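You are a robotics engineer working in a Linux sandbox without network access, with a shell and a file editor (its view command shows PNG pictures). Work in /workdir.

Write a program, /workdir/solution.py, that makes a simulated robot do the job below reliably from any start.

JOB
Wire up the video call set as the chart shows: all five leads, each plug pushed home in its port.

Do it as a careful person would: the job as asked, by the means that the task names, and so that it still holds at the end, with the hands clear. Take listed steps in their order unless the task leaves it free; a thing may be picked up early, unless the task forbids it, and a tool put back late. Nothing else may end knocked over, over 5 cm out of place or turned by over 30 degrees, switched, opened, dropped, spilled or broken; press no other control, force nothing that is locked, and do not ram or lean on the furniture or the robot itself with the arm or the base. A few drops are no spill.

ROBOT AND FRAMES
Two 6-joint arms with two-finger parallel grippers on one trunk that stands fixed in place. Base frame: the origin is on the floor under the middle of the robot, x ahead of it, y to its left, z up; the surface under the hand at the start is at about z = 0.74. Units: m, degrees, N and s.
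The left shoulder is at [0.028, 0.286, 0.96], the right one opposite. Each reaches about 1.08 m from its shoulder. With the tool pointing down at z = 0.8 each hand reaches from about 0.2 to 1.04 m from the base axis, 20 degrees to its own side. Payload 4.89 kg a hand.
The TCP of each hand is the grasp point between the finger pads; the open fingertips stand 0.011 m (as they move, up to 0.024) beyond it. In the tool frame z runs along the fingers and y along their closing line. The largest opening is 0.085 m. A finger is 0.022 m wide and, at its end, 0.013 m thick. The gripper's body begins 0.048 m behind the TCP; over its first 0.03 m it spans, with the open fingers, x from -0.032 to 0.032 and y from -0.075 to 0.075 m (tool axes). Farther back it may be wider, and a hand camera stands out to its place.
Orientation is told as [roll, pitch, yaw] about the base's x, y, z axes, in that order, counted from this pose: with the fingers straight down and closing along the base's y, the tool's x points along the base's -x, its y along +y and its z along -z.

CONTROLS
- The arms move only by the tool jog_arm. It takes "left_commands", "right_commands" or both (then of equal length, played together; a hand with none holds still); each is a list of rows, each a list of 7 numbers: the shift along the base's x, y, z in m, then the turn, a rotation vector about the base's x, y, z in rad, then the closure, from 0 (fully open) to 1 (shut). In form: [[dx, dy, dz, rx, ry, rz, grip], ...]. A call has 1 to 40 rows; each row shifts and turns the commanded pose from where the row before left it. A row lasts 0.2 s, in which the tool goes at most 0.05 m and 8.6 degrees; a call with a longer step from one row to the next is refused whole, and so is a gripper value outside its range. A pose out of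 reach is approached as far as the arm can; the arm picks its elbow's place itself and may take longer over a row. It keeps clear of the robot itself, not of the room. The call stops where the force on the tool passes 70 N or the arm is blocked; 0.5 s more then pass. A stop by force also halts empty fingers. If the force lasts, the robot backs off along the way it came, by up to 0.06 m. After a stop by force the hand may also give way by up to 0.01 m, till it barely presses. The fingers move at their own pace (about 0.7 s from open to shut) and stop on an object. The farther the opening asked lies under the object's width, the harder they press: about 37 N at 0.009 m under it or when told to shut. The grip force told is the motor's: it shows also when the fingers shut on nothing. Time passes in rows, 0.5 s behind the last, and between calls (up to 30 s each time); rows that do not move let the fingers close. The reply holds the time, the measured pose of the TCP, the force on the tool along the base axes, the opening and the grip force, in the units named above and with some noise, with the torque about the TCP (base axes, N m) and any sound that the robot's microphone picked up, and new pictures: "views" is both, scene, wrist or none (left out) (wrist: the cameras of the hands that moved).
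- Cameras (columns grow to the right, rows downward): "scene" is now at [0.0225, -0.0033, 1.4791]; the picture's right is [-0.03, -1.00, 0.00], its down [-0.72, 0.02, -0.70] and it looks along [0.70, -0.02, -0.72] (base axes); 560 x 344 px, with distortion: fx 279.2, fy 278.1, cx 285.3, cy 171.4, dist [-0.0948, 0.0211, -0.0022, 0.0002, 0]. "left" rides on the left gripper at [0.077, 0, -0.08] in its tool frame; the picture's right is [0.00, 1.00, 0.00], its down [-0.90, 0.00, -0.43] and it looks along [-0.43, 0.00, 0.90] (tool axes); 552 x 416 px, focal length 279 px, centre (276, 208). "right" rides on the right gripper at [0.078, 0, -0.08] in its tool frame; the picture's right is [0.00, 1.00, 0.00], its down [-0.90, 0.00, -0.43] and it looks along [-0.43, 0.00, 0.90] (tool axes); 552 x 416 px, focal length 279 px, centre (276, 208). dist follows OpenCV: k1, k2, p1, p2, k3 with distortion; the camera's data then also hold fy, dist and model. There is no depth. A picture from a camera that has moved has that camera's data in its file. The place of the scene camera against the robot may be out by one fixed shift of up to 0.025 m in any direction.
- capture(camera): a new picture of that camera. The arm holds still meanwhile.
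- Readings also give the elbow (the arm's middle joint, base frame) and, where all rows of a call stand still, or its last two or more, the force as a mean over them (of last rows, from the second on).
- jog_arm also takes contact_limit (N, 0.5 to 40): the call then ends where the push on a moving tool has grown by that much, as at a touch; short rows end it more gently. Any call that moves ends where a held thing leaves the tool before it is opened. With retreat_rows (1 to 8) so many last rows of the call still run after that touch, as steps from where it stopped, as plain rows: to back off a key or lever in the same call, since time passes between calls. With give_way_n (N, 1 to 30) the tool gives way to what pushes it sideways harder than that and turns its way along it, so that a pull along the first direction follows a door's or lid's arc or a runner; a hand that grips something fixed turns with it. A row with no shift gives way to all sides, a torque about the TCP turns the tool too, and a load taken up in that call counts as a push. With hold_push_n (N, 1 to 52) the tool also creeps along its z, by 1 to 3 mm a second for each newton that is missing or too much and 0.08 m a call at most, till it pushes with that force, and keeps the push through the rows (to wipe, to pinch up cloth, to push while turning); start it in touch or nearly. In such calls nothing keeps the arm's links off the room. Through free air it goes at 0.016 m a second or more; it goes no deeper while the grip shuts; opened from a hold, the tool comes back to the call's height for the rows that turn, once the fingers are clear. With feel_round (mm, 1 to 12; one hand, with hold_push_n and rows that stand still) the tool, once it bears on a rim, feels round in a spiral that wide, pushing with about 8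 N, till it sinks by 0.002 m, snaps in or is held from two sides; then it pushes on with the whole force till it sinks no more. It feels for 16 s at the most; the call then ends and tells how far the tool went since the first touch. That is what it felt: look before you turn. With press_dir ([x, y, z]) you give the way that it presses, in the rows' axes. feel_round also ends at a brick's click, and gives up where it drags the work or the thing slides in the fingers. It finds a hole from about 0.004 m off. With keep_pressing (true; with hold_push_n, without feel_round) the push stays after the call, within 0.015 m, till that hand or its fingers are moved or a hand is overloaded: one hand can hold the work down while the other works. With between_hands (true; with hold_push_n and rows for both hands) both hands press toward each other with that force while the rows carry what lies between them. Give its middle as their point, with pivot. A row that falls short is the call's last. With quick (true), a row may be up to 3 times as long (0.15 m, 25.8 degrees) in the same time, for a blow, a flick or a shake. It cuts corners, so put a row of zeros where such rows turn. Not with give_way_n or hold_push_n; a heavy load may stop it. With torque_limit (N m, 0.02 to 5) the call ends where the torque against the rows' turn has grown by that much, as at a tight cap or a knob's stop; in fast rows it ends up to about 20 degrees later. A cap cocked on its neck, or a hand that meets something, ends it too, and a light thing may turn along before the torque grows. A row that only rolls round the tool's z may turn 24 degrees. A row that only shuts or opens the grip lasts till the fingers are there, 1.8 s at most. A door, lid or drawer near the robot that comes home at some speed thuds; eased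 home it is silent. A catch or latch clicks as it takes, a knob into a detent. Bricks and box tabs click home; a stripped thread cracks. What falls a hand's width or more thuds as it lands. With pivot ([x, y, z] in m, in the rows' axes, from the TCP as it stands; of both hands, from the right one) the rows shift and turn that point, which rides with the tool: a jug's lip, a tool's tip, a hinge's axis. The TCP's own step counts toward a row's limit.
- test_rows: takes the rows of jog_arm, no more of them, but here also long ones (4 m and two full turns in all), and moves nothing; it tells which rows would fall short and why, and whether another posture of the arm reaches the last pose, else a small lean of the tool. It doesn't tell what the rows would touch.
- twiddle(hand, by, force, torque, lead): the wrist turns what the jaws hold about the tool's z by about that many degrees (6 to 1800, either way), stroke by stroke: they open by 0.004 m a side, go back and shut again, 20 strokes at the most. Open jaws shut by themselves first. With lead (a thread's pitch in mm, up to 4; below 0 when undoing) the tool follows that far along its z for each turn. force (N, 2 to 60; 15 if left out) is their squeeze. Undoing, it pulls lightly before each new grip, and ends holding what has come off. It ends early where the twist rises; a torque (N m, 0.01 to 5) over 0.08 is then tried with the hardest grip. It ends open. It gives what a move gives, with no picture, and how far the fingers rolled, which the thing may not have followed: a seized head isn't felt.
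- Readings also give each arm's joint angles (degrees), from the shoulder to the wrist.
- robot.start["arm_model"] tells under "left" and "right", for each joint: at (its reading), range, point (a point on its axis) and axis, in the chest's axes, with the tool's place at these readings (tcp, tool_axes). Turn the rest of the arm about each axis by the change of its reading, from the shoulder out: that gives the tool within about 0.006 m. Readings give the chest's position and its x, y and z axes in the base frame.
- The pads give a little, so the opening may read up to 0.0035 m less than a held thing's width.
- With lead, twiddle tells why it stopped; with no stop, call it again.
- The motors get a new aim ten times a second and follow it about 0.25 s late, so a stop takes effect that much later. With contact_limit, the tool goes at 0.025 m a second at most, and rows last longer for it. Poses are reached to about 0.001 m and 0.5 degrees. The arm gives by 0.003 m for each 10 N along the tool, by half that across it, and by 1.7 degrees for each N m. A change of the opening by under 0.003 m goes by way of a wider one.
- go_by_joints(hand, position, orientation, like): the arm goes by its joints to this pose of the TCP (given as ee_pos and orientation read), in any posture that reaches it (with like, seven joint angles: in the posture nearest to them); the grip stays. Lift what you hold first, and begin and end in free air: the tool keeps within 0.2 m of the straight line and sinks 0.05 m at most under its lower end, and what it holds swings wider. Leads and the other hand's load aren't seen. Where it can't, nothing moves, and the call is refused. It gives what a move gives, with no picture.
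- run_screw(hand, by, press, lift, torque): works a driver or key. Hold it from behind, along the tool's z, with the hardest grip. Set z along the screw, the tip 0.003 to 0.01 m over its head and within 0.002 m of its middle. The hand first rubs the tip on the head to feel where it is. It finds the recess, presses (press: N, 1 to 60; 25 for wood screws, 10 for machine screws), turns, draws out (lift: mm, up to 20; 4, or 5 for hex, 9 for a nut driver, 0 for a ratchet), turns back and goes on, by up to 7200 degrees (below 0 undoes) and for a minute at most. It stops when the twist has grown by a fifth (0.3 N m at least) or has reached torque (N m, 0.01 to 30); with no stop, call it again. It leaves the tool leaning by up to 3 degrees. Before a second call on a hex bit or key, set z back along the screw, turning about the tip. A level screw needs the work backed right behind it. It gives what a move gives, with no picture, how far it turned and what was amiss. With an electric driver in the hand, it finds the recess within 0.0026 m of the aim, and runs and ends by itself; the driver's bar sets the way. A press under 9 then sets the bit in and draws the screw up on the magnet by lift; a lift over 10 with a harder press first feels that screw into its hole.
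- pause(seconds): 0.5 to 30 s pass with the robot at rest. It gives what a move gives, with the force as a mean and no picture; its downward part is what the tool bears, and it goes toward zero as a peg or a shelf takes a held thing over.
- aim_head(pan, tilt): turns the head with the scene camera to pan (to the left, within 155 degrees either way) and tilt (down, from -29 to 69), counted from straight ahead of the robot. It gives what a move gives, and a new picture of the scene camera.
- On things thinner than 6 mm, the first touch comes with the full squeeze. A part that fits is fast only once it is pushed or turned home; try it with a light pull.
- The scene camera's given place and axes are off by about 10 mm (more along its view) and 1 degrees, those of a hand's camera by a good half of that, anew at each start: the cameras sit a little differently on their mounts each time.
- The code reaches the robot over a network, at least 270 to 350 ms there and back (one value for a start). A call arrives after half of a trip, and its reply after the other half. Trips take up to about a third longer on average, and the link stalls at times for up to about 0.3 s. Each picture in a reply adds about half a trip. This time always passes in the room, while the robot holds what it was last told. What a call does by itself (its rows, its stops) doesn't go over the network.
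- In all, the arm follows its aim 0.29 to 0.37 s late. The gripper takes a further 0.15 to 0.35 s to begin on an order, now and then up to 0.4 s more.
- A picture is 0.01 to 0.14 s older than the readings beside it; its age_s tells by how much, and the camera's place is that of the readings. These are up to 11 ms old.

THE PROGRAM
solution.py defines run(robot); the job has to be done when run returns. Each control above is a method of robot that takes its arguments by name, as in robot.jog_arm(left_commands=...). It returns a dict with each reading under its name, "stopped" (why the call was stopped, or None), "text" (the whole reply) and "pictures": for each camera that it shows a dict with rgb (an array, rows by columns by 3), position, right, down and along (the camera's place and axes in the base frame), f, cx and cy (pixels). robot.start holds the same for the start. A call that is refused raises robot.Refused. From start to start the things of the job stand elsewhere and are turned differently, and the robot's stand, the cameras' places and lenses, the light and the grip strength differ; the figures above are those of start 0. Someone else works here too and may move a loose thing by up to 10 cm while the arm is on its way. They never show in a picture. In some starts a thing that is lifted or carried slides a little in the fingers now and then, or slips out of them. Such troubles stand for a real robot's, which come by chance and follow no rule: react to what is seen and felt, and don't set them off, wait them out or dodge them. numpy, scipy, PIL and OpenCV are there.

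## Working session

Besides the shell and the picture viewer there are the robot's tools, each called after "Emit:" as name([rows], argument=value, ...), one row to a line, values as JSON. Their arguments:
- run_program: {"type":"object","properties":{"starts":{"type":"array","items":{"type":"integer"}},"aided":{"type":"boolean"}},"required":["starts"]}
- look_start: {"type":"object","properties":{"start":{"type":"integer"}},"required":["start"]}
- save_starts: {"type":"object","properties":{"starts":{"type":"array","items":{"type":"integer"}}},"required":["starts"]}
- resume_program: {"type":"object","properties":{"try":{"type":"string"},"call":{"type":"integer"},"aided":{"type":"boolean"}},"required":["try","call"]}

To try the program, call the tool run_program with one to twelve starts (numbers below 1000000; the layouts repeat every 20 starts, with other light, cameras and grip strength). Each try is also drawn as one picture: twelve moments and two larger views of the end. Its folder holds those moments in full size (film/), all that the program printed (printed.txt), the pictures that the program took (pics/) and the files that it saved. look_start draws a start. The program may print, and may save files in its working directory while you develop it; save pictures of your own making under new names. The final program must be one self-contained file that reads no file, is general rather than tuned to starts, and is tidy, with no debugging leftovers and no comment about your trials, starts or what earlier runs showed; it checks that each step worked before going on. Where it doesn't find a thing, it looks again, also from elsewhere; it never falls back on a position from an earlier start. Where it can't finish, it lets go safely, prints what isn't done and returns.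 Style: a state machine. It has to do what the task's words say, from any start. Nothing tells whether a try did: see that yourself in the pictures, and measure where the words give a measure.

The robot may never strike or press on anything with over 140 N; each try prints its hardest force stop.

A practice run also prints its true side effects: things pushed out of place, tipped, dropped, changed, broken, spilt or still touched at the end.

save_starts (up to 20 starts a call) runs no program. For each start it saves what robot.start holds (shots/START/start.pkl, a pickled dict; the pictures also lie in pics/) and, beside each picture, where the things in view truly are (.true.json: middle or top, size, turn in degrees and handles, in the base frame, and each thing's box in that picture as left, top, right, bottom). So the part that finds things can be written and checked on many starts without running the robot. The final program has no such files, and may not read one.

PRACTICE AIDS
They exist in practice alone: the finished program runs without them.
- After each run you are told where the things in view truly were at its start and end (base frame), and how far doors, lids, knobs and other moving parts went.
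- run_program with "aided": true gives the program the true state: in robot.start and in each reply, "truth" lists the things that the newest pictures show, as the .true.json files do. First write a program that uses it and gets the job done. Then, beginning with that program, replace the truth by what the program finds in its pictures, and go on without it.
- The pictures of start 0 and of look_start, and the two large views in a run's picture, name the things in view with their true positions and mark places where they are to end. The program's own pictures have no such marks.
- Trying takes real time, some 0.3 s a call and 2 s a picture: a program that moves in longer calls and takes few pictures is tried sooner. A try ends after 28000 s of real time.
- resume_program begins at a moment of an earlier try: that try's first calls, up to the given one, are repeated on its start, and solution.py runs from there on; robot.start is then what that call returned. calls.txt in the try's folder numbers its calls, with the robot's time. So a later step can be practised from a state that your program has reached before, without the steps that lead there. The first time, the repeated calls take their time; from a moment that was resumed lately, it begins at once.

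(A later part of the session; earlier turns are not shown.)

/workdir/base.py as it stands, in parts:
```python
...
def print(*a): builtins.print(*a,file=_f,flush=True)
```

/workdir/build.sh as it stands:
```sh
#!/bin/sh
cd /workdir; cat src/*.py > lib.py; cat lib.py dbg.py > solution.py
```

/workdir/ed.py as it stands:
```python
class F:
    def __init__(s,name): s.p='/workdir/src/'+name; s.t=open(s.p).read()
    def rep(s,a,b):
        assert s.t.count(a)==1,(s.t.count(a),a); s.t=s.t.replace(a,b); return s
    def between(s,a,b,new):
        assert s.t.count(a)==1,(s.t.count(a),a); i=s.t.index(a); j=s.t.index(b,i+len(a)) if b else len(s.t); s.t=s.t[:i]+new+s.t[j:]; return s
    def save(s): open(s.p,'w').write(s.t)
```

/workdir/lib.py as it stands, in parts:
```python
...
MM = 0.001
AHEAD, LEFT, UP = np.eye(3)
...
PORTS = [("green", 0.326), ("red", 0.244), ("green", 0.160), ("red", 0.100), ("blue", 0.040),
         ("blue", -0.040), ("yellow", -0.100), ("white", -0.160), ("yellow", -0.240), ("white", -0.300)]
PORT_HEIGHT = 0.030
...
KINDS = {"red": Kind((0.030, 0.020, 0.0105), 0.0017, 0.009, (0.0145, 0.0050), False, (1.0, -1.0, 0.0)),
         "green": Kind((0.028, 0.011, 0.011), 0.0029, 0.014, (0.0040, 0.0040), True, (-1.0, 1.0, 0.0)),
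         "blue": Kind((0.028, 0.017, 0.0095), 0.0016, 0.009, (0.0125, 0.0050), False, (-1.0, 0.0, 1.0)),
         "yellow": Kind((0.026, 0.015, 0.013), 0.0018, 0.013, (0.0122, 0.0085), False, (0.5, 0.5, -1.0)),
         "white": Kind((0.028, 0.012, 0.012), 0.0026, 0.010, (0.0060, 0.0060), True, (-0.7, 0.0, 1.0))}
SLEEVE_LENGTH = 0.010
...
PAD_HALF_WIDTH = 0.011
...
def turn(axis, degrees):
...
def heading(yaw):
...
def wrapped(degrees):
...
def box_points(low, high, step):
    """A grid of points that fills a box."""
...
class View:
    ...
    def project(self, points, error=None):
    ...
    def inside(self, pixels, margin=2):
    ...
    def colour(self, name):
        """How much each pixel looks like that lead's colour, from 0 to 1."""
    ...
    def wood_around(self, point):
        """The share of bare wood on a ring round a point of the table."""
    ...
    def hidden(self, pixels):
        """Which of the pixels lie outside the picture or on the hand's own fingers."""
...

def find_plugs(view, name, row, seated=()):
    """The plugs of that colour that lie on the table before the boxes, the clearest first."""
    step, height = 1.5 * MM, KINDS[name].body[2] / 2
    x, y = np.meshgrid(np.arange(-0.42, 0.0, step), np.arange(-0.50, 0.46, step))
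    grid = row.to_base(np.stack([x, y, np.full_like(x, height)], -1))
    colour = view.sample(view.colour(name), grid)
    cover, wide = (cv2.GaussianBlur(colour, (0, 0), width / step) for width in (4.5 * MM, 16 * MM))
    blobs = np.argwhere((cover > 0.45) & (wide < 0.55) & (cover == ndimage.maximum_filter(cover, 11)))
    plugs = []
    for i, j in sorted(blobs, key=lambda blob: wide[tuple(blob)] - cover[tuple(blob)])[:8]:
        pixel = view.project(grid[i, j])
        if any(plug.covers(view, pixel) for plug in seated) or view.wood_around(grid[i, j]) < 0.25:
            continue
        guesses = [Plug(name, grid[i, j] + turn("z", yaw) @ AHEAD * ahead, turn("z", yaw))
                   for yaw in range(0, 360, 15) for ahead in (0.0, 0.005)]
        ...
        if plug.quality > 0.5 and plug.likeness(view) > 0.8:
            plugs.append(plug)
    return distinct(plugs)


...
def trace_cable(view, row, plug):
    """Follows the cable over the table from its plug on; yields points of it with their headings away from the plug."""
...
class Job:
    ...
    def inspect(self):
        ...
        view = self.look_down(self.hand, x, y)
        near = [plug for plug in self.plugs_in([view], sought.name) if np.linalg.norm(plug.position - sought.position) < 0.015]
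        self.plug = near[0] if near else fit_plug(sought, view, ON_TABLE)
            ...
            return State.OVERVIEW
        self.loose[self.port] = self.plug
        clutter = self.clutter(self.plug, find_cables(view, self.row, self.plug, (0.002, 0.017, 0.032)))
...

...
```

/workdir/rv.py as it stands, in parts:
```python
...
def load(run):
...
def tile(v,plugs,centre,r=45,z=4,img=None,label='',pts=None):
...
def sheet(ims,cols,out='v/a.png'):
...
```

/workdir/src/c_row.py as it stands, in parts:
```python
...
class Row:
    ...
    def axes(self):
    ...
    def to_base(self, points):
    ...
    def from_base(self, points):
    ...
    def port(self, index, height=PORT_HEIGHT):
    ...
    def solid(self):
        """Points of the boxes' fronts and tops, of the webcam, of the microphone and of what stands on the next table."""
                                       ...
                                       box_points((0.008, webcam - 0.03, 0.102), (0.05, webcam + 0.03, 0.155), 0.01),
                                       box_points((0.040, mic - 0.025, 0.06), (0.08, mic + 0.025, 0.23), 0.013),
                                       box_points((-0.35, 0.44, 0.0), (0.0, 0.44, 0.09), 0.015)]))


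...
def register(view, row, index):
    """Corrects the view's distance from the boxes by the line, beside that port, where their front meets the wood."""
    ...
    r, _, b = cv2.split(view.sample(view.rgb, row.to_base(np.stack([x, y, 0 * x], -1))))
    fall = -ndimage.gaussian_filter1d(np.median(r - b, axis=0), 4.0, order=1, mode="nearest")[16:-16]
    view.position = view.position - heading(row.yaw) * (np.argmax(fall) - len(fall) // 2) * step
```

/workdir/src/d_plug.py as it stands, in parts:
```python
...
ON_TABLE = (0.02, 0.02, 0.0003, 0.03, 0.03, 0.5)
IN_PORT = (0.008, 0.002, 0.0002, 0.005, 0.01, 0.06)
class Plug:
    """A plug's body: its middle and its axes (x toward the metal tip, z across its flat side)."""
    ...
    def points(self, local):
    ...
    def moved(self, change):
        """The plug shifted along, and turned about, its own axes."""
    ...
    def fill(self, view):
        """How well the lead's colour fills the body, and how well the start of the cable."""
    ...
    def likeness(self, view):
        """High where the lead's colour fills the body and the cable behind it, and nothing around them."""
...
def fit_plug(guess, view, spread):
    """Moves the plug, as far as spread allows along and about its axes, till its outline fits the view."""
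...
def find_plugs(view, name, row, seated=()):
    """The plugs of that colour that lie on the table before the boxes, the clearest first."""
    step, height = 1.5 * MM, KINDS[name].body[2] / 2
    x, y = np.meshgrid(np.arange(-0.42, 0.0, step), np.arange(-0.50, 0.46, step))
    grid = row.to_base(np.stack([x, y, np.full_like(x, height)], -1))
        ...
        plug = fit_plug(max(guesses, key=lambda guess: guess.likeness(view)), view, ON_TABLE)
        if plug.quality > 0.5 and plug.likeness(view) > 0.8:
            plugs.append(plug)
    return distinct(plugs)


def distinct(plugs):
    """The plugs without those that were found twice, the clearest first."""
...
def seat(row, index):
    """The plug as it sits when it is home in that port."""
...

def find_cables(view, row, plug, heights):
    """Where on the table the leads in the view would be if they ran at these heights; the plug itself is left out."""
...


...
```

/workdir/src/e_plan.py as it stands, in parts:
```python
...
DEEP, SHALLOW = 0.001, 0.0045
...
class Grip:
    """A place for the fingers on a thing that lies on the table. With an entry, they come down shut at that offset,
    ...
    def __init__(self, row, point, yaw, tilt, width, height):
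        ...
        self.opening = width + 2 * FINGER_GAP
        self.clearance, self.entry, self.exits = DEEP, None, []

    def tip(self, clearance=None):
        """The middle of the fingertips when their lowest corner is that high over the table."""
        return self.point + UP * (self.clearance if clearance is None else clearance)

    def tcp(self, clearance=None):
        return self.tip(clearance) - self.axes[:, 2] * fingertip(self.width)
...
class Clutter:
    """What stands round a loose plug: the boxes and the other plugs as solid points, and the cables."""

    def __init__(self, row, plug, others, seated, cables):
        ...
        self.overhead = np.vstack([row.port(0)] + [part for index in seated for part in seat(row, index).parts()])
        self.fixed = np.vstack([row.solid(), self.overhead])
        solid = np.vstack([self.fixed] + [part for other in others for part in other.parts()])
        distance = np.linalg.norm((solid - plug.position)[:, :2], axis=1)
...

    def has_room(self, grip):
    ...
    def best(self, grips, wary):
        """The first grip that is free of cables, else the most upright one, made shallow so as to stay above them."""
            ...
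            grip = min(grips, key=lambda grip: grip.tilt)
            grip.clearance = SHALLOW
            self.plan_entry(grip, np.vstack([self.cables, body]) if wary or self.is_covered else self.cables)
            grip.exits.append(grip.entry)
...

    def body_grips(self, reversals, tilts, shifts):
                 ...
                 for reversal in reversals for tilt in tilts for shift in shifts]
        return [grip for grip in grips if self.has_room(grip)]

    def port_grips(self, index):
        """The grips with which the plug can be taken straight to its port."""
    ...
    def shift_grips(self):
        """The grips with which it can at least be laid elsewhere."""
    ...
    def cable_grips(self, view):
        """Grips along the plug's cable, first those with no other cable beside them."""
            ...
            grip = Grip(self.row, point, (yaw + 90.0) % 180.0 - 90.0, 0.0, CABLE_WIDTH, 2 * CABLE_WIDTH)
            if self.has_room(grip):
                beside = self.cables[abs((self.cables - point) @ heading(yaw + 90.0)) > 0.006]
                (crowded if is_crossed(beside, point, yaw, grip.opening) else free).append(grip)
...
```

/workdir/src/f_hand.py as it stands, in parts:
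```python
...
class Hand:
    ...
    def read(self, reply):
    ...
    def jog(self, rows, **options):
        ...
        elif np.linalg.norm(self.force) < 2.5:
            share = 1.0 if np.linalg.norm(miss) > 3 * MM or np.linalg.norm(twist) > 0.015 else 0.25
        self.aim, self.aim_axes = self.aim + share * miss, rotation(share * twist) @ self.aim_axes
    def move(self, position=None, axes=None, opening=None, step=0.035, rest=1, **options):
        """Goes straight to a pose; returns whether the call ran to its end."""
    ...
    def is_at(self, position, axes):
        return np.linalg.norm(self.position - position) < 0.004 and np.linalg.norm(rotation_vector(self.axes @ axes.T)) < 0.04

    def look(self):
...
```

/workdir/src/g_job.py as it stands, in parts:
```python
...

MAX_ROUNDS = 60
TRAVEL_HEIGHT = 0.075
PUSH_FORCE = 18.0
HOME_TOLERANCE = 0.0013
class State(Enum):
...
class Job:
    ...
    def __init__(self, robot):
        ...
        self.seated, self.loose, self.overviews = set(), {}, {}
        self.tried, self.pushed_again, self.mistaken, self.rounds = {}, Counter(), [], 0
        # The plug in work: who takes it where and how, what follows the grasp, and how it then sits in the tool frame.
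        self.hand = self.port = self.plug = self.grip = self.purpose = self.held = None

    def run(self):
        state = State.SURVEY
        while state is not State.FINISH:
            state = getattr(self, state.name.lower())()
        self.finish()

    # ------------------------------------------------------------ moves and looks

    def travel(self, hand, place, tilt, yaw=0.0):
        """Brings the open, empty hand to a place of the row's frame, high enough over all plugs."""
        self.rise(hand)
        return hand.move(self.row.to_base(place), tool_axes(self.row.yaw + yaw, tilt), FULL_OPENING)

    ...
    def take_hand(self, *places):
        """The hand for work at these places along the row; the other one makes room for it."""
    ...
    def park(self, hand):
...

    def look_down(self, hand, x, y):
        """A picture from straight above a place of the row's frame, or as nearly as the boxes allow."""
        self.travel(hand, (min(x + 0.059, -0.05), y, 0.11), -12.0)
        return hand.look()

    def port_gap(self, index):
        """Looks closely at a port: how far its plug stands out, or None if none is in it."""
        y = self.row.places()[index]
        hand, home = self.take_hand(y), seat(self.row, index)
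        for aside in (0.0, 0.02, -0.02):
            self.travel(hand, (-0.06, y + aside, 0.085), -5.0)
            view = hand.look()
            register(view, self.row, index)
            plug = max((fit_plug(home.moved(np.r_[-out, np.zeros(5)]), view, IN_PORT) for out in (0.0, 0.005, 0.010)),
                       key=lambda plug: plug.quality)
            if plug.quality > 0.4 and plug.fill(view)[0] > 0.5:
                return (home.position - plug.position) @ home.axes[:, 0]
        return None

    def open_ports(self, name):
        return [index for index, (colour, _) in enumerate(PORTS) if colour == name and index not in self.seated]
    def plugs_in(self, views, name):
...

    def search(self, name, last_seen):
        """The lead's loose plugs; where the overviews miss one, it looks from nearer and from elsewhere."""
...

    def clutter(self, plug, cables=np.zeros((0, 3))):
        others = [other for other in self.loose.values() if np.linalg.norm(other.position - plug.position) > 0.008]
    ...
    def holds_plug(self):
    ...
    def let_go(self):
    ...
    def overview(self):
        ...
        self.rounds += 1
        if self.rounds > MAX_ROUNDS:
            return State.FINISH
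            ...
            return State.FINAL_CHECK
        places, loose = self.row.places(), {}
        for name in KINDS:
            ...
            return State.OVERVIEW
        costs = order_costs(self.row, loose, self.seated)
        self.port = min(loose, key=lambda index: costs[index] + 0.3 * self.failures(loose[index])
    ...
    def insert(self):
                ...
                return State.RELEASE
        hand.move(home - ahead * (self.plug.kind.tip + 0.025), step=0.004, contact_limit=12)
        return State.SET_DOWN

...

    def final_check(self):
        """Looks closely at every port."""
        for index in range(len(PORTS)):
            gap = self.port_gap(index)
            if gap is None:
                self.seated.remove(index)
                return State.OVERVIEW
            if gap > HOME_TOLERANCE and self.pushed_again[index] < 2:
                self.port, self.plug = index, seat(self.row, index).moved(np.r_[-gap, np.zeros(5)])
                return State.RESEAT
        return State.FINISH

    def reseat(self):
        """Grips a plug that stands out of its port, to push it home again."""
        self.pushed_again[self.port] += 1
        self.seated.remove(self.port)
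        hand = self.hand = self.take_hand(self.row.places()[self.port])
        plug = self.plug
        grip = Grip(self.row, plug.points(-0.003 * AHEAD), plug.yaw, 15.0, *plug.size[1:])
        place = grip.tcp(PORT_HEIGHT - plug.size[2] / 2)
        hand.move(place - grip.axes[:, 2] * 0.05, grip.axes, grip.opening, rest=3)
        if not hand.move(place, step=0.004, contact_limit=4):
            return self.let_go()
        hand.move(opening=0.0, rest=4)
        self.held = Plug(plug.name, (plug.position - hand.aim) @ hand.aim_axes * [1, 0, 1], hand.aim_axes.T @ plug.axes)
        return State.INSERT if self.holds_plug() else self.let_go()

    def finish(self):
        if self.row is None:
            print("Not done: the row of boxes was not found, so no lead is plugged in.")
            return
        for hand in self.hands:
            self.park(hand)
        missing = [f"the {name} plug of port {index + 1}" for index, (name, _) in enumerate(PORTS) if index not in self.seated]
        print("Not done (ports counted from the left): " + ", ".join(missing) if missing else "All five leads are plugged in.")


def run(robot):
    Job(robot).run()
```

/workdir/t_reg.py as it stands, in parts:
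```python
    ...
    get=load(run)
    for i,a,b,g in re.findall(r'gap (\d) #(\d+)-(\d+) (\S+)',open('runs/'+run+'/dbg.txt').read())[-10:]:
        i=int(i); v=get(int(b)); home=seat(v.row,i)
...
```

```bash
cd /workdir && cat > e1.py <<'E'
from ed import F
F('c_row.py').rep("box_points((0.040, mic - 0.025, 0.06), (0.08, mic + 0.025, 0.23), 0.013),",
"""box_points((0.025, mic - 0.01, 0.06), (0.06, mic + 0.01, 0.17), 0.013),
                                       box_points((0.002, mic - 0.02, 0.17), (0.04, mic + 0.02, 0.23), 0.013),""") \
 .rep("np.median(r - b, axis=0)","np.median(r - 1.3 * b, axis=0)").save()

F('d_plug.py').rep("np.arange(-0.50, 0.46, step)","np.arange(-0.43, 0.46, step)") \
 .rep('''        if plug.quality > 0.5 and plug.likeness(view) > 0.8:
            plugs.append(plug)
''','''        plug.quality = min(plug.quality, plug.likeness(view) - 0.3)
        if plug.quality > 0.5 and row.from_base(plug.points(AHEAD * plug.size / 2))[0] < 2 * MM:
            plugs.append(plug)
''').rep('''def find_cables(view''','''def find_gap(view, row, index):
    """How far the farther front corner of the plug in that port stands off the box; None if the view shows no plug there."""
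    register(view, row, index)
    fits = [fit_plug(seat(row, index).moved(np.r_[-out, np.zeros(5)]), view, IN_PORT) for out in (0.0, 0.005, 0.010)]
    plug = max(fits, key=lambda plug: plug.quality + plug.fill(view)[0])
    if plug.quality < 0.4 or plug.fill(view)[0] < 0.7:
        return None
    return -row.from_base(plug.points(plug.size / 2 * [(1, 1, 0), (1, -1, 0)]))[:, 0].min()


def find_cables(view''').save()

F('e_plan.py').rep('''        self.clearance, self.entry, self.exits = DEEP, None, []
''','''        self.clearance, self.entry, self.exits = DEEP, None, []

    def lost_depth(self, plug):
        """How much higher than at its lowest corner the fingertips' slanting edge is where the plug's body begins."""
        behind = (plug.position - self.point) @ heading(self.yaw) + PAD_HALF_WIDTH - plug.size[0] / 2
        return max(behind, 0.0) * np.tan(np.radians(self.tilt))
''').rep("            grip.clearance = SHALLOW\n","            grip.clearance = max(SHALLOW - grip.lost_depth(self.plug), DEEP)\n") \
 .rep("return [grip for grip in grips if self.has_room(grip)]","return [grip for grip in grips if grip.lost_depth(plug) < 0.0055 and self.has_room(grip)]") \
 .rep('''            if self.has_room(grip):
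                beside''','''            grip.clearance = 0.0
            if self.has_room(grip):
                beside''') \
 .rep('''        self.fixed = np.vstack([row.solid(), self.overhead])
''','''        stiff = [seat(row, index).points(box_points((-0.050, 0.0, -0.004), (-0.025, 0.0, 0.0), 0.005)) for index in seated]
        self.fixed = np.vstack([row.solid(), self.overhead] + stiff)
''').rep('the boxes and the other plugs as solid points, and the cables.','the boxes, the other plugs and the stiff start of the seated ones\' cables\n    as solid points, and the cables that may be pushed aside.').save()

F('f_hand.py').rep("np.linalg.norm(miss) > 3 * MM or np.linalg.norm(twist) > 0.015","np.linalg.norm(miss) > 7 * MM or np.linalg.norm(twist) > 0.025") \
 .rep("np.linalg.norm(self.position - position) < 0.004 and","np.linalg.norm(self.position - position) < 0.008 and").save()

F('g_job.py').between('''    def run(self):
        state''','    # ------------------------------------------------------------ moves','''    def run(self):
        state = State.SURVEY
        while state is not State.FINISH:
            try:
                state = getattr(self, state.name.lower())()
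            except self.robot.Refused as refusal:
                print("A call was refused:", refusal)
                self.rounds += MAX_ROUNDS // 4
                state = State.SET_DOWN if self.held and state is not State.SET_DOWN else State.OVERVIEW
        self.finish()

''').between("    def look_down(self","    def open_ports",'''    def look_down(self, hand, x, y):
        """A picture from straight above a place of the row's frame, or as nearly as the boxes and the microphone allow."""
        limit = -0.075 if y > self.row.places()[0] - 0.1 else -0.05
        self.travel(hand, (min(x + 0.059, limit), y, 0.11), -12.0)
        return hand.look()

    def port_gap(self, index):
        """Looks closely at a port, thrice unless all is well: how far its plug stands out, or None if none is in it."""
        y = self.row.places()[index]
        hand, gaps = self.take_hand(y), []
        for aside in (0.0, 0.02, -0.02):
            self.travel(hand, (-0.06, y + aside, 0.085), -5.0)
            gap = find_gap(hand.look(), self.row, index)
            gaps += [] if gap is None else [gap]
            if gaps and np.mean(gaps) < HOME_TOLERANCE:
                break
        return np.mean(gaps) if gaps else None

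''').between("    def search(self","    def clutter(self",'''    def search(self, name, thorough):
        """The lead's loose plugs; where the overviews miss one, it looks from nearer and from elsewhere."""
        plugs, ports = self.plugs_in(self.overviews.values(), name), self.open_ports(name)
        places = [(x, y) for x in (-0.09, -0.22) for y in (-0.32, -0.19, -0.06, 0.06, 0.19, 0.32)]
        last_seen = np.mean([self.last_seen[index] for index in ports])
        places.sort(key=lambda place: np.hypot(place[0] + 0.1, place[1] - last_seen))
        for x, y in places if thorough else places[:3]:
            if len(plugs) >= len(ports):
                break
            plugs = distinct(plugs + self.plugs_in([self.look_down(self.take_hand(y), x, y)], name))
        if thorough and len(plugs) < len(ports):
            self.seated |= {index for index in ports if self.port_gap(index) is not None}
        return plugs[:len(self.open_ports(name))]

    def find_loose(self, thorough):
        """The loose plugs under the ports that they are to go to, so that a lead's two ends don't cross."""
        loose = {}
        for name in filter(self.open_ports, KINDS):
            plugs = sorted(self.search(name, thorough), key=lambda plug: -self.row.from_base(plug.position)[1])
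            loose.update(zip(self.open_ports(name), plugs))
        self.last_seen.update({index: self.row.from_base(plug.position)[1] for index, plug in loose.items()})
        return loose

''').rep("        self.tried, self.pushed_again, self.mistaken, self.rounds = {}, Counter(), [], 0\n",
"""        self.last_seen = {index: place for index, (_, place) in enumerate(PORTS)}
        self.tried, self.pushed_again, self.mistaken, self.rounds = {}, Counter(), [], 0
        self.gaps = {}
""").between("        places, loose = self.row.places(), {}","        costs = order_costs",'''        loose = self.loose = self.find_loose(False) or self.find_loose(True)
        if not loose:
            self.rounds, self.mistaken = self.rounds + 5, []
            return State.OVERVIEW
''').rep("        if self.rounds > MAX_ROUNDS:","        if self.rounds > MAX_ROUNDS or self.row is None:") \
 .rep('''        hand.move(home - ahead * (self.plug.kind.tip + 0.025), step=0.004, contact_limit=12)
''','''        self.seated.discard(self.port)
        hand.move(home - ahead * (self.plug.kind.tip + 0.025), step=0.004, contact_limit=12)
''').between("    def final_check(self","def run(robot)",'''    def final_check(self):
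        """Looks closely at every port."""
        for index in range(len(PORTS)):
            gap = self.gaps[index] = self.port_gap(index)
            if gap is None:
                self.seated.remove(index)
                return State.OVERVIEW
            if gap > HOME_TOLERANCE and self.pushed_again[index] < MAX_PUSHES:
                self.port, self.plug = index, seat(self.row, index).moved(np.r_[-gap, np.zeros(5)])
                return State.RESEAT
        return State.FINISH

    def reseat(self):
        """Grips a plug that stands out of its port, deep and from wide in case it sags or is askew, to push it home again."""
        self.pushed_again[self.port] += 1
        hand = self.hand = self.take_hand(self.row.places()[self.port])
        plug = self.plug
        grip = Grip(self.row, plug.points(-0.003 * AHEAD), plug.yaw, 15.0, *plug.size[1:])
        place = grip.tcp(PORT_HEIGHT - 0.012)
        hand.move(place - grip.axes[:, 2] * 0.055, grip.axes, grip.width + 0.02, rest=3)
        if not hand.move(place, step=0.004, contact_limit=4):
            return self.let_go()
        hand.move(opening=0.0, rest=4)
        self.held = Plug(plug.name, (plug.position - hand.aim) @ hand.aim_axes * [1, 0, 1], hand.aim_axes.T @ plug.axes)
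        return State.INSERT if self.holds_plug() else self.let_go()

    def finish(self):
        """Takes the hands away and tells what isn't done."""
        if self.row is None:
            print("Not done: the row of boxes was not found, so no lead is plugged in.")
            return
        for hand in self.hands:
            self.park(hand)
        faults = [f"port {index + 1} has no {name} plug" if index not in self.seated else f"the plug of port {index + 1} stands out"
                  for index, (name, _) in enumerate(PORTS)
                  if index not in self.seated or (self.gaps.get(index) or 0.0) > HOME_TOLERANCE]
        print("Not done (ports counted from the left): " + ", ".join(faults) if faults else "All five leads are plugged in.")


''').rep("MAX_ROUNDS = 60\n","MAX_ROUNDS = 60\nMAX_PUSHES = 3\n").save()
E
python3 e1.py && ./build.sh && cat > t_plan.py <<'E'
from rv import *
import re,sys
for run in sys.argv[1:]:
    get=load(run)
    for m in re.finditer(r'inspect #\d+-(\d+) -> APPROACH port (\d) \w (.*)',open('runs/'+run+'/dbg.txt').read()):
        v=get(int(m[1])); port=int(m[2]); sought=v.loose[port]; seated=v.rec['seated']
        if not seated: continue
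        near=[p for p in find_plugs(v,sought.name,v.row,[seat(v.row,i) for i in seated]) if np.linalg.norm(p.position-sought.position)<0.015]
        plug=near[0] if near else fit_plug(sought,v,ON_TABLE)
        if v.row.from_base(plug.position)[0]<-0.11: continue
        others=[o for o in v.loose.values() if np.linalg.norm(o.position-plug.position)>0.008]
        C=Clutter(v.row,plug,others,seated,find_cables(v,v.row,plug,(0.002,0.017,0.032)))
        a,b,c=C.port_grips(port),C.shift_grips(),C.cable_grips(v)
        if not a or 'CARRY' not in m[3] or 'entry' in m[3]:
            g=C.best(a or b,False) or (c[0] if c else None)
            print(run[4:],m[1],re.sub(r' q\S+| try \d','',m[3]),'=>',len(a),len(b),len(c),g and (g.tilt,round((g.point-plug.position)@plug.axes[:,0]*1e3),round(g.clearance*1e3,1),None if g.entry is None else g.entry[:2]*1e3))
E
python3 t_plan.py 014_start0 014_start1 014_start2 014_start3 016_start4 016_start5 > v/o1.txt & python3 t_plan.py 016_start6 016_start7 016_start8 016_start9 016_start10 016_start11 > v/o2.txt; wait; cat v/o1.txt v/o2.txt | sed 's/array//'
```

```text
start4 204 w[-42 -194] y14 CARRY tilt 8 yaw 14 shift -2 clr 4.5 entry [0. -20.]  => 12 16 13 (15, -2, 1.0, None)
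start5 197 g[-36 248] y27 SET_DOWN tilt 28 yaw 27 shift -18 clr 4.5 entry [8. -16.] back  => 0 0 12 (0.0, -44, 0.0, None)
start5 216 w[-14 -19] y49 PULL_CLEAR tilt 0 yaw 49 shift -64 clr 1.0 entry [-32. 4.]  => 0 0 9 (0.0, -64, 0.0, None)
start5 235 g[-35 247] y28 PULL_CLEAR tilt 0 yaw 23 shift -34 clr 1.0 entry [8. -12.]  => 0 0 12 (0.0, -54, 0.0, None)
start5 253 w[-14 -17] y49 PULL_CLEAR tilt 0 yaw 45 shift -94 clr 1.0 entry [-12. 24.]  => 0 0 10 (0.0, -64, 0.0, None)
start5 272 g[-37 254] y24 SET_DOWN tilt 28 yaw 24 shift -18 clr 4.5 entry [8. -16.] back  => 0 0 13 (0.0, -54, 0.0, None)
start5 293 w[-15 -20] y50 PULL_CLEAR tilt 0 yaw 46 shift -69 clr 1.0 entry [-24. 12.]  => 0 0 7 (0.0, -108, 0.0, None)
start5 316 g[-37 256] y26 PULL_CLEAR tilt 0 yaw 26 shift -64 clr 1.0 entry [8. -12.]  => 0 0 0 None
start5 378 w[-15 -21] y50 PULL_CLEAR tilt 0 yaw 38 shift -99 clr 1.0 entry [-12. 24.]  => 0 0 8 (0.0, -99, 0.0, None)
start5 437 r[-6 249] y-12 SET_DOWN tilt 15 yaw -13 shift -18 clr 4.5 entry [8. 12.]  => 0 1 12 (28, -12, 1.0, ([4., 0.]))
start5 446 r[-3 249] y-13 PULL_CLEAR tilt 0 yaw -17 shift -55 clr 1.0 entry [0. 16.]  => 0 0 12 (0.0, -55, 0.0, None)
start5 461 r[-4 243] y4 SET_DOWN tilt 15 yaw 4 shift -18 clr 4.5 entry [0. -24.]  => 0 3 14 (15, -12, np.float64(2.4), ([  4., -16.]))
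start5 531 r[-12 246] y-8 PULL_CLEAR tilt 0 yaw -8 shift -35 clr 1.0 entry [0. -16.]  => 4 4 13 (22, -2, 1.0, None)
start5 540 r[-11 246] y-8 SET_DOWN tilt 15 yaw -8 shift -18 clr 4.5 entry [-16. -16.]  => 4 4 12 (22, -2, 1.0, None)
start5 554 r[-35 262] y174 SET_DOWN tilt 0 yaw -7 shift 0 clr 4.5 entry [0. 24.]  => 0 0 0 None
start5 563 r[-26 259] y173 SET_DOWN tilt 0 yaw -7 shift 12 clr 4.5 entry [0. -24.]  => 9 8 14 (15, -2, 1.0, None)
start5 572 r[-24 260] y173 SET_DOWN tilt 0 yaw -7 shift 12 clr 4.5 entry [0. -24.]  => 8 6 14 (15, -2, 1.0, None)
start5 581 r[-26 260] y-6 PULL_CLEAR tilt 0 yaw -15 shift -35 clr 1.0 entry [0. 16.]  => 9 10 14 (15, -2, 1.0, None)
start6 272 r[-18 225] y5 PULL_CLEAR tilt 0 yaw 1 shift -55 clr 1.0 entry [0. -16.]  => 0 0 11 (0.0, -65, 0.0, None)
start6 299 r[-33 233] y-16 PULL_CLEAR tilt 0 yaw -16 shift -55 clr 1.0 entry [-4. -16.]  => 0 0 12 (0.0, -105, 0.0, None)
start6 333 r[-75 184] y-35 CARRY tilt 8 yaw -35 shift -2 clr 4.5 entry [16. 16.]  => 12 15 11 (8, -2, np.float64(4.5), ([16., 16.]))
start7 196 y[-85 -315] y-34 CARRY tilt 8 yaw -34 shift -2 clr 4.5 entry [-12. -16.]  => 12 11 11 (15, -2, 1.0, None)
start8 195 g[-109 35] y-65 CARRY tilt 15 yaw -65 shift -2 clr 4.5 entry [0. -4.]  => 9 17 11 (15, -2, np.float64(4.5), ([ 0., -4.]))
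start8 242 y[-31 -324] y-22 CARRY tilt 8 yaw -22 shift -2 clr 4.5 entry [-4. -20.]  => 11 12 15 (15, -2, 1.0, None)
start8 265 w[-50 -175] y6 CARRY tilt 8 yaw 6 shift -2 clr 4.5 entry [0. -20.]  => 0 0 12 (0.0, -34, 0.0, None)
```

```bash
cd /workdir && cat > t_o.py <<'E'
from rv import *
ims=[]
for run,n,port in (('016_start5',316,0),('016_start5',554,1),('016_start5',293,7),('016_start6',299,3)):
    v=load(run)(n); sought=v.loose[port]; seated=v.rec['seated']
    ps=find_plugs(v,sought.name,v.row,[seat(v.row,i) for i in seated])
    near=[p for p in ps if np.linalg.norm(p.position-sought.position)<0.015]
    plug=near[0] if near else fit_plug(sought,v,ON_TABLE)
    print(n,v.row.from_base(sought.position)*1e3,round(sought.yaw),[(v.row.from_base(p.position)*1e3,round(p.yaw),round(p.quality,2)) for p in ps],'->',v.row.from_base(plug.position)*1e3,round(plug.yaw),plug.quality,plug.likeness(v))
    tr=[p for p,_ in trace_cable(v,v.row,plug)]
    ims.append(tile(v,[plug],v.project(plug.position-[0.03,0,0]),r=100,z=4,pts=v.project(np.array(tr)) if tr else None))
sheet(ims,2)
E
python3 t_o.py
```

```text
316 [-42.  251.4   5.5] 28 [(array([-51.3, 247.3,   5.5]), -142, np.float64(0.57))] -> [-51.3 247.3   5.5] -142 0.5714285714285714 0.92294466
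554 [-23.3 259.6   5.3] -6 [(array([-34.5, 261.7,   5.2]), 173, np.float64(0.55))] -> [-34.5 261.7   5.2] 173 0.5454545454545454 0.998209
293 [-15.3 -20.2   6. ] 51 [(array([-14.9, -20.1,   6. ]), 50, np.float64(0.61))] -> [-14.9 -20.1   6. ] 50 0.6060606060606061 1.2274599
299 [-32.4 232.7   5.3] -15 [] -> [-32.8 232.5   5.3] -16 0.5576923076923077 1.0802035
```

View /workdir/v/a.png

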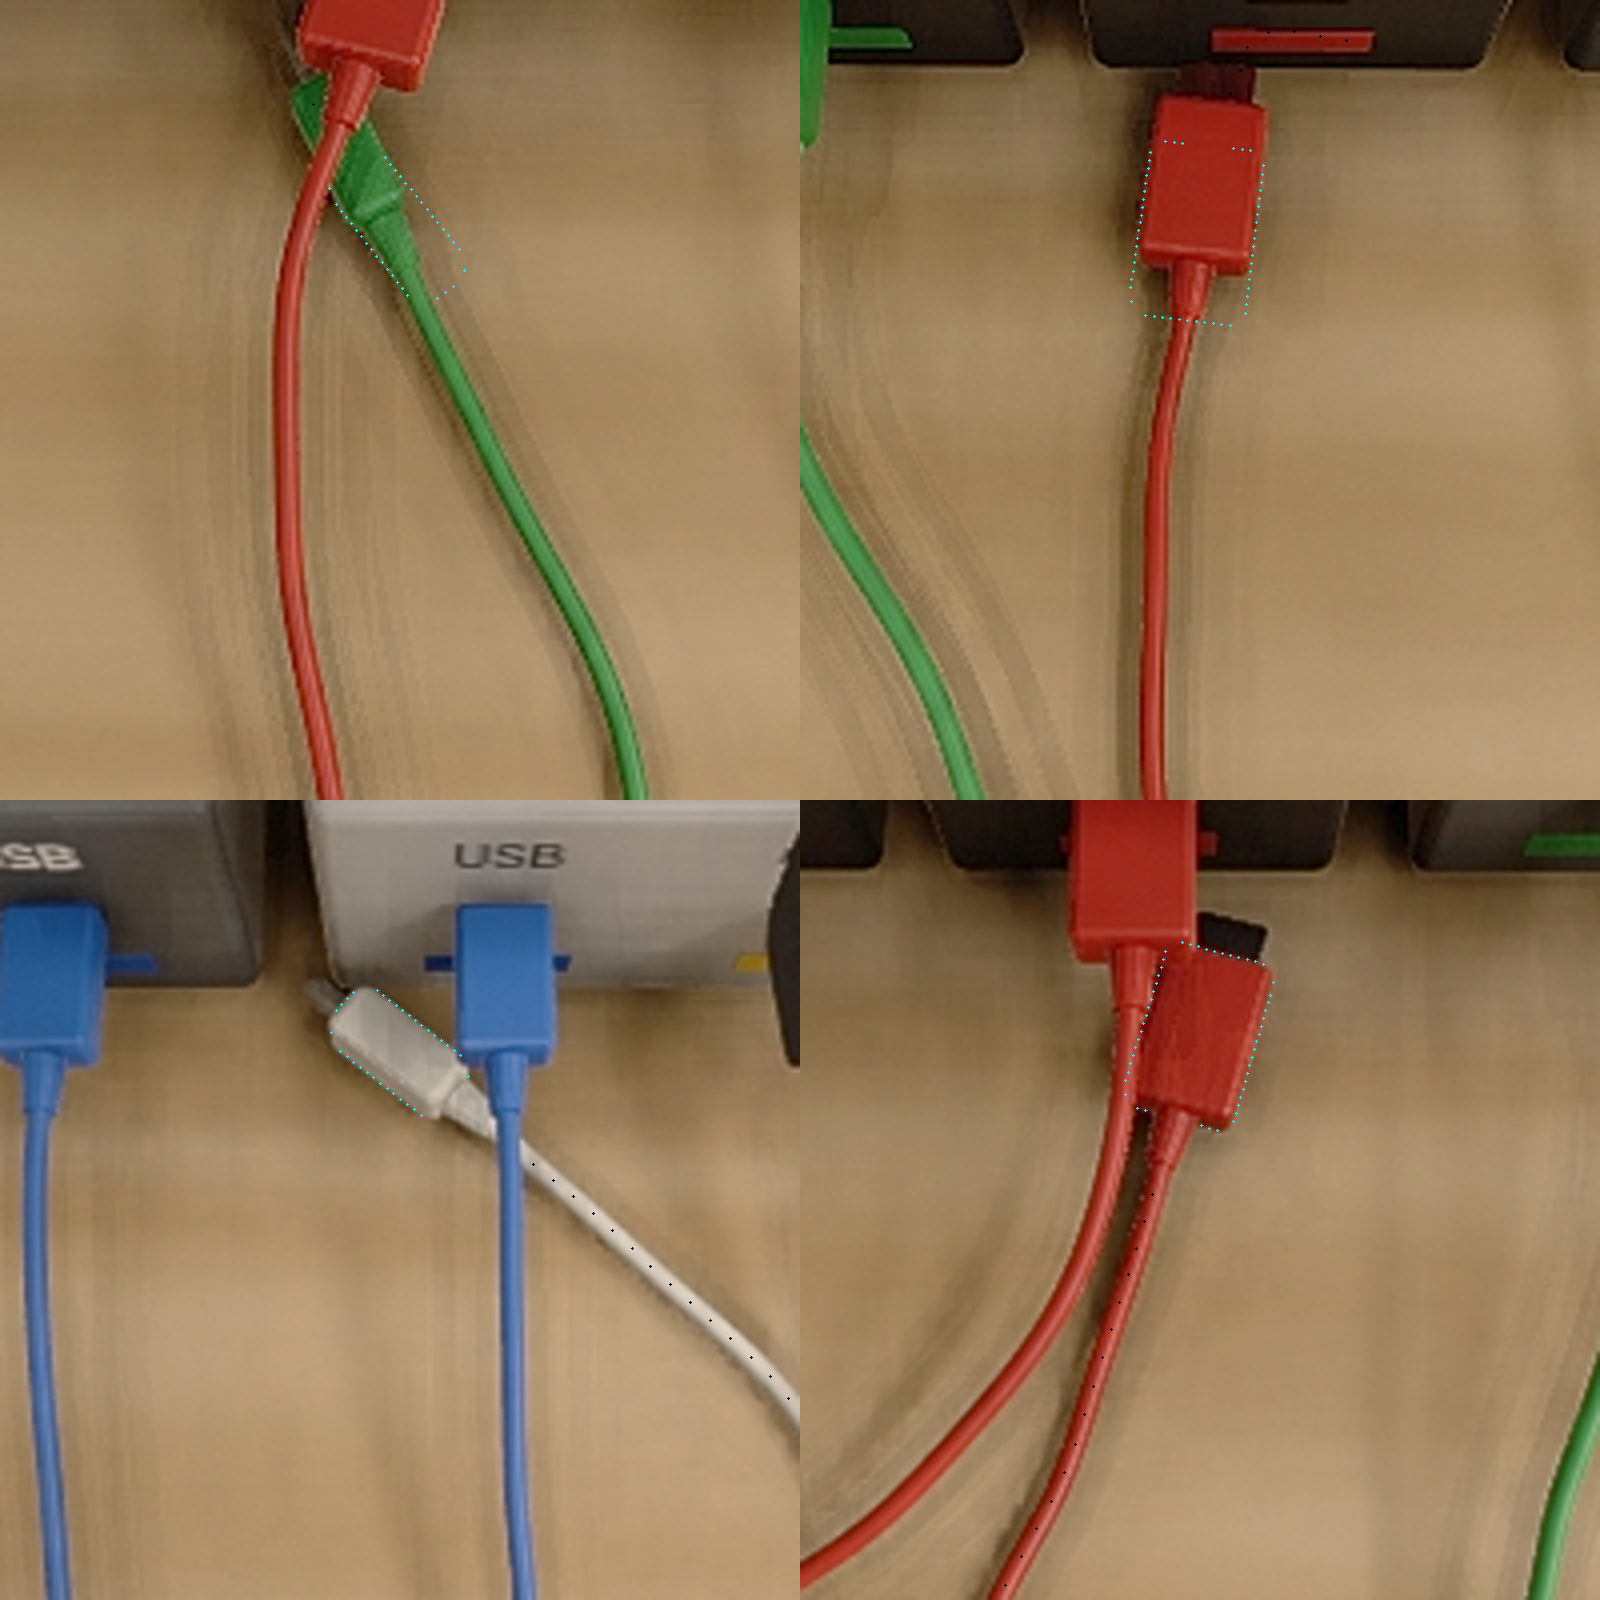

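```bash
cd /workdir && cp lib.py lib_prev.py && cat > e2.py <<'E'
from ed import F
F('d_plug.py').between('''        guesses = [Plug(name, grid[i, j] + turn("z", yaw)''','''    return distinct(plugs)''','''        guesses = [Plug(name, grid[i, j] + heading(yaw) * ahead, turn("z", yaw)) for yaw in range(0, 360, 15) for ahead in (0.0, 0.005)]
        guess = max(guesses, key=lambda guess: guess.likeness(view))
        fits = [locate(guess.moved(np.r_[np.zeros(5), angle]), view, row) for angle in (0.0, np.pi)]
        plugs += [plug for plug in fits if plug.quality > 0.5]
''').rep('''def find_plugs(view''','''def locate(guess, view, row):
    """Fits a plug that lies on the table about there; its quality is low unless outline, colour and place all suit."""
    slid = [guess.moved(np.r_[ahead, np.zeros(5)]) for ahead in np.arange(-0.009, 0.01, 0.003)]
    plug = fit_plug(max(slid, key=lambda plug: plug.likeness(view)), view, ON_TABLE)
    ends = plug.points(np.outer((plug.size[0] / 2, -plug.size[0] / 2 - 2 * SLEEVE_LENGTH), AHEAD))
    likeness = plug.likeness(view) if row.from_base(ends)[:, 0].max() < 2 * MM else 0.0
    plug.quality = min(0.6 * plug.quality + 0.3 * likeness, likeness - 0.3)
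    return plug


def find_plugs(view''').save()
F('g_job.py').between("        near = [plug for plug in self.plugs_in([view]","        self.loose[self.port] = self.plug",'''        fits = self.plugs_in([view], sought.name) + [locate(sought, view, self.row)]
        self.plug = max(fits, key=lambda plug: plug.quality * (np.linalg.norm(plug.position - sought.position) < 0.015))
        if self.plug.quality < 0.4:
            self.mistaken.append(sought)
            return State.OVERVIEW
''').save()
E
python3 e2.py && ./build.sh && cat > t_find.py <<'E'
from rv import *
import sys,pickle,time,lib_prev
out=[]; T0=[0,0]
for run in sys.argv[2:]:
    get=load(run); ns=[n for n in sorted(get.recs) if n>20]; done=set()
    for n in ns:
        r=get.recs[n]
        if r['opening']<0.08: continue
        v=get(n); z=v.row.from_base(v.position)[2]
        if z<0.1 or not v.truth: continue
        seats=[seat(v.row,i) for i in r['seated']]
        for name in KINDS:
            if sum(PORTS[i][0]==name for i in r['seated'])==2: continue
            T=[t for t in v.truth if t['name']==name+' plug' and t['centre'][2]<0.755]
            key=(name,z>0.2,r['hand'],tuple(tuple(np.round(np.array(t['centre'][:2])*300)) for t in T),len(r['seated'])//3)
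            if key in done: continue
            done.add(key)
            for k,f in enumerate((lib_prev.find_plugs,find_plugs)):
                t0=time.process_time(); P=f(v,name,v.row,seats); T0[k]+=time.process_time()-t0; used=set()
                for t in T:
                    c=np.array(t['centre']); px=v.project(c)
                    if not v.inside(px,15) or v.hidden(px[None])[0]: continue
                    d=[np.linalg.norm(c[:2]-p.position[:2]) for p in P]
                    if d and min(d)<0.012:
                        p=P[int(np.argmin(d))]; used.add(int(np.argmin(d))); e=(p.position-c)@p.axes*1e3
                        out.append((k,run[4:],n,name,'hit',z,*(v.row.from_base(c)[:2]*1e3),e[0],e[1],wrapped(p.yaw-t['yaw']-90),p.quality))
                    else: out.append((k,run[4:],n,name,'miss',z,*(v.row.from_base(c)[:2]*1e3),0,0,0,0))
                for j,p in enumerate(P):
                    if min([np.linalg.norm(np.array(t['centre'][:2])-p.position[:2]) for t in T],default=1)>=0.012: out.append((k,run[4:],n,name,'false',z,*(v.row.from_base(p.position)[:2]*1e3),0,0,p.yaw,p.quality))
pickle.dump(out,open(sys.argv[1],'wb')); print(T0)
E
cat > t_find2.py <<'E'
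import pickle,numpy as np
o=pickle.load(open('/workdir/v/f1.pkl','rb'))+pickle.load(open('/workdir/v/f2.pkl','rb'))
np.set_printoptions(precision=2,suppress=True,linewidth=200)
for k in (0,1):
    R=[r for r in o if r[0]==k]; H=np.array([r[5:] for r in R if r[4]=='hit']); nm=np.array([r[3] for r in R if r[4]=='hit'])
    ex=H[:,3].copy()
    for n in set(nm): ex[nm==n]-=np.median(ex[nm==n])
    bad=(abs(ex)>4)|((abs(H[:,5])>20)&(abs(abs(H[:,5])-180)>20))
    print(k,'hit',len(H),'miss',sum(r[4]=='miss' for r in R),'false',sum(r[4]=='false' for r in R),'bad',bad.sum(),'rev',(abs(H[:,5])>90).sum(),'q pct',np.percentile(H[:,6],[1,5,20,50]))
for r,b in zip([r for r in R if r[4]=='hit'],bad):
    if b: print(*r[1:5],np.array(r[5:]))
for r in R:
    if r[4]!='hit': print(*r[1:5],np.array(r[5:8]).round(1),np.round(r[-2:],2) if r[4]=='false' else '')
E
(python3 t_find.py v/f1.pkl 014_start0 014_start1 014_start2 014_start3 016_start4 016_start5 & python3 t_find.py v/f2.pkl 016_start6 016_start7 016_start8 016_start9 016_start10 016_start11; wait); python3 t_find2.py | head -90
```

```text
[62.392155226999904, 91.78025937100004]
[77.02440380700006, 111.32401657600006]
0 hit 708 miss 38 false 3 bad 12 rev 9 q pct [0.55 0.61 0.87 0.98]
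1 hit 718 miss 28 false 7 bad 13 rev 7 q pct [0.6  0.73 0.91 1.02]
start2 100 green hit [  0.11 -42.36 203.59   3.49  -0.99  -0.24   0.87]
start5 235 green hit [  0.11 -33.63 247.85  -7.43  -0.11  -0.93   0.85]
start5 250 green hit [  0.11 -34.65 255.85  -7.87  -0.66  -0.9    0.83]
start5 394 white hit [  0.23 -94.97  -8.31  -5.37  -2.26  -1.69   0.7 ]
start6 84 blue hit [   0.24 -139.31   -8.35    5.65    0.86   -2.78    0.79]
start6 167 blue hit [   0.23 -139.31   -8.35    4.47    1.16   -2.57    0.82]
start10 46 white hit [   0.11 -164.14 -142.72    6.46   -1.81   -0.03    0.54]
start10 137 white hit [   0.11 -164.14 -142.72    8.32   -1.64    1.94    0.68]
start11 24 green hit [   0.24 -173.2    45.06   -2.45    0.56 -154.48    1.03]
start11 26 green hit [   0.23 -173.2    45.06   -2.73    0.42 -154.43    1.01]
start11 74 green hit [   0.11 -173.2    45.06   -2.1     0.23 -153.79    0.99]
start11 107 green hit [   0.23 -165.2    43.04   -7.63   -0.26    0.59    0.96]
start11 171 white hit [   0.11 -132.29    9.95    8.42    0.01   -0.25    0.77]
start0 286 red miss [  0.2 -40.1 165.1] 
start0 292 red miss [  0.1 -40.1 165.1] 
start2 46 yellow miss [   0.1  -60.4 -258.4] 
start2 82 yellow miss [   0.1  -30.4 -205.4] 
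start3 117 white miss [   0.1  -56.5 -187.8] 
start5 24 white miss [  0.2 -75.8 -64.3] 
start5 24 white miss [   0.2  -43.7 -115.2] 
start5 29 white miss [  0.1 -75.8 -64.3] 
start5 132 white miss [  0.2 -13.9 -18.1] 
start5 134 white miss [  0.2 -13.9 -18.1] 
start5 169 green miss [  0.2 -34.6 249.9] 
start5 244 green miss [  0.2 -34.7 255.9] 
start5 244 green false [  0.2 -48.5 250.4] [14.65  0.51]
start5 264 white miss [  0.2 -15.9 -20.1] 
start5 373 white miss [  0.2 -15.9 -20.1] 
start6 41 red miss [  0.2 -62.3 235.6] 
start6 84 red miss [  0.2 -25.3 224.6] 
start6 119 red miss [  0.1 -25.3 224.6] 
start6 165 yellow false [   0.2  -77.6 -205.3] [161.59   0.65]
start6 167 red miss [  0.2 -25.3 224.6] 
start6 169 red miss [  0.1 -25.3 224.6] 
start6 259 red miss [  0.2 -25.3 224.6] 
start6 261 red miss [  0.1 -25.3 224.6] 
start6 286 red miss [  0.2 -35.3 232.6] 
start6 290 red miss [  0.1 -35.3 232.6] 
start7 24 white miss [   0.2  -81.1 -112.5] 
start7 44 white miss [  0.2 -76.1 -55.5] 
start7 79 yellow false [   0.2  -66.7 -251.8] [138.87   0.53]
start10 24 green false [   0.2 -115.7  202.5] [15.2  0.5]
start10 81 green false [   0.2 -113.8  202.9] [15.2   0.52]
start10 81 green false [   0.2 -127.1  199.6] [-162.09    0.5 ]
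start10 85 green false [   0.1 -109.5  205.4] [12.41  0.54]
start10 137 yellow miss [   0.1 -183.3 -173.6] 
start11 24 white miss [   0.2 -137.4  -39. ] 
start11 74 white miss [   0.1 -137.4  -39. ] 
```

```bash
cd /workdir && cat > t_o.py <<'E'
from rv import *
ims=[]
for run,n,name,x,y in (('016_start5',24,'white',-75.8,-64.3),('016_start5',29,'white',-75.8,-64.3),('014_start2',46,'yellow',-60.4,-258.4),('014_start2',82,'yellow',-30.4,-205.4),('014_start3',117,'white',-56.5,-187.8),('016_start7',44,'white',-76.1,-55.5),('014_start0',292,'red',-40,165),('016_start6',119,'red',-25.3,224.6),('016_start10',137,'yellow',-183,-173),('016_start11',74,'white',-137,-39),('016_start6',165,'yellow',-77,-205),('016_start10',85,'green',-109,205)):
    v=load(run)(n); c=v.row.to_base([x*1e-3,y*1e-3,0.005]); ps=find_plugs(v,name,v.row,[seat(v.row,i) for i in v.rec['seated']])
    ims.append(tile(v,ps,v.project(c),r=45,z=3,label='%s %d'%(run[4:],n))); ims.append(tile(v,[],v.project(c),r=45,z=3,img=v.colour(name),label='wood %.2f'%v.wood_around(c)))
sheet(ims,6)
E
python3 t_o.py
```

```text
(no output)
```

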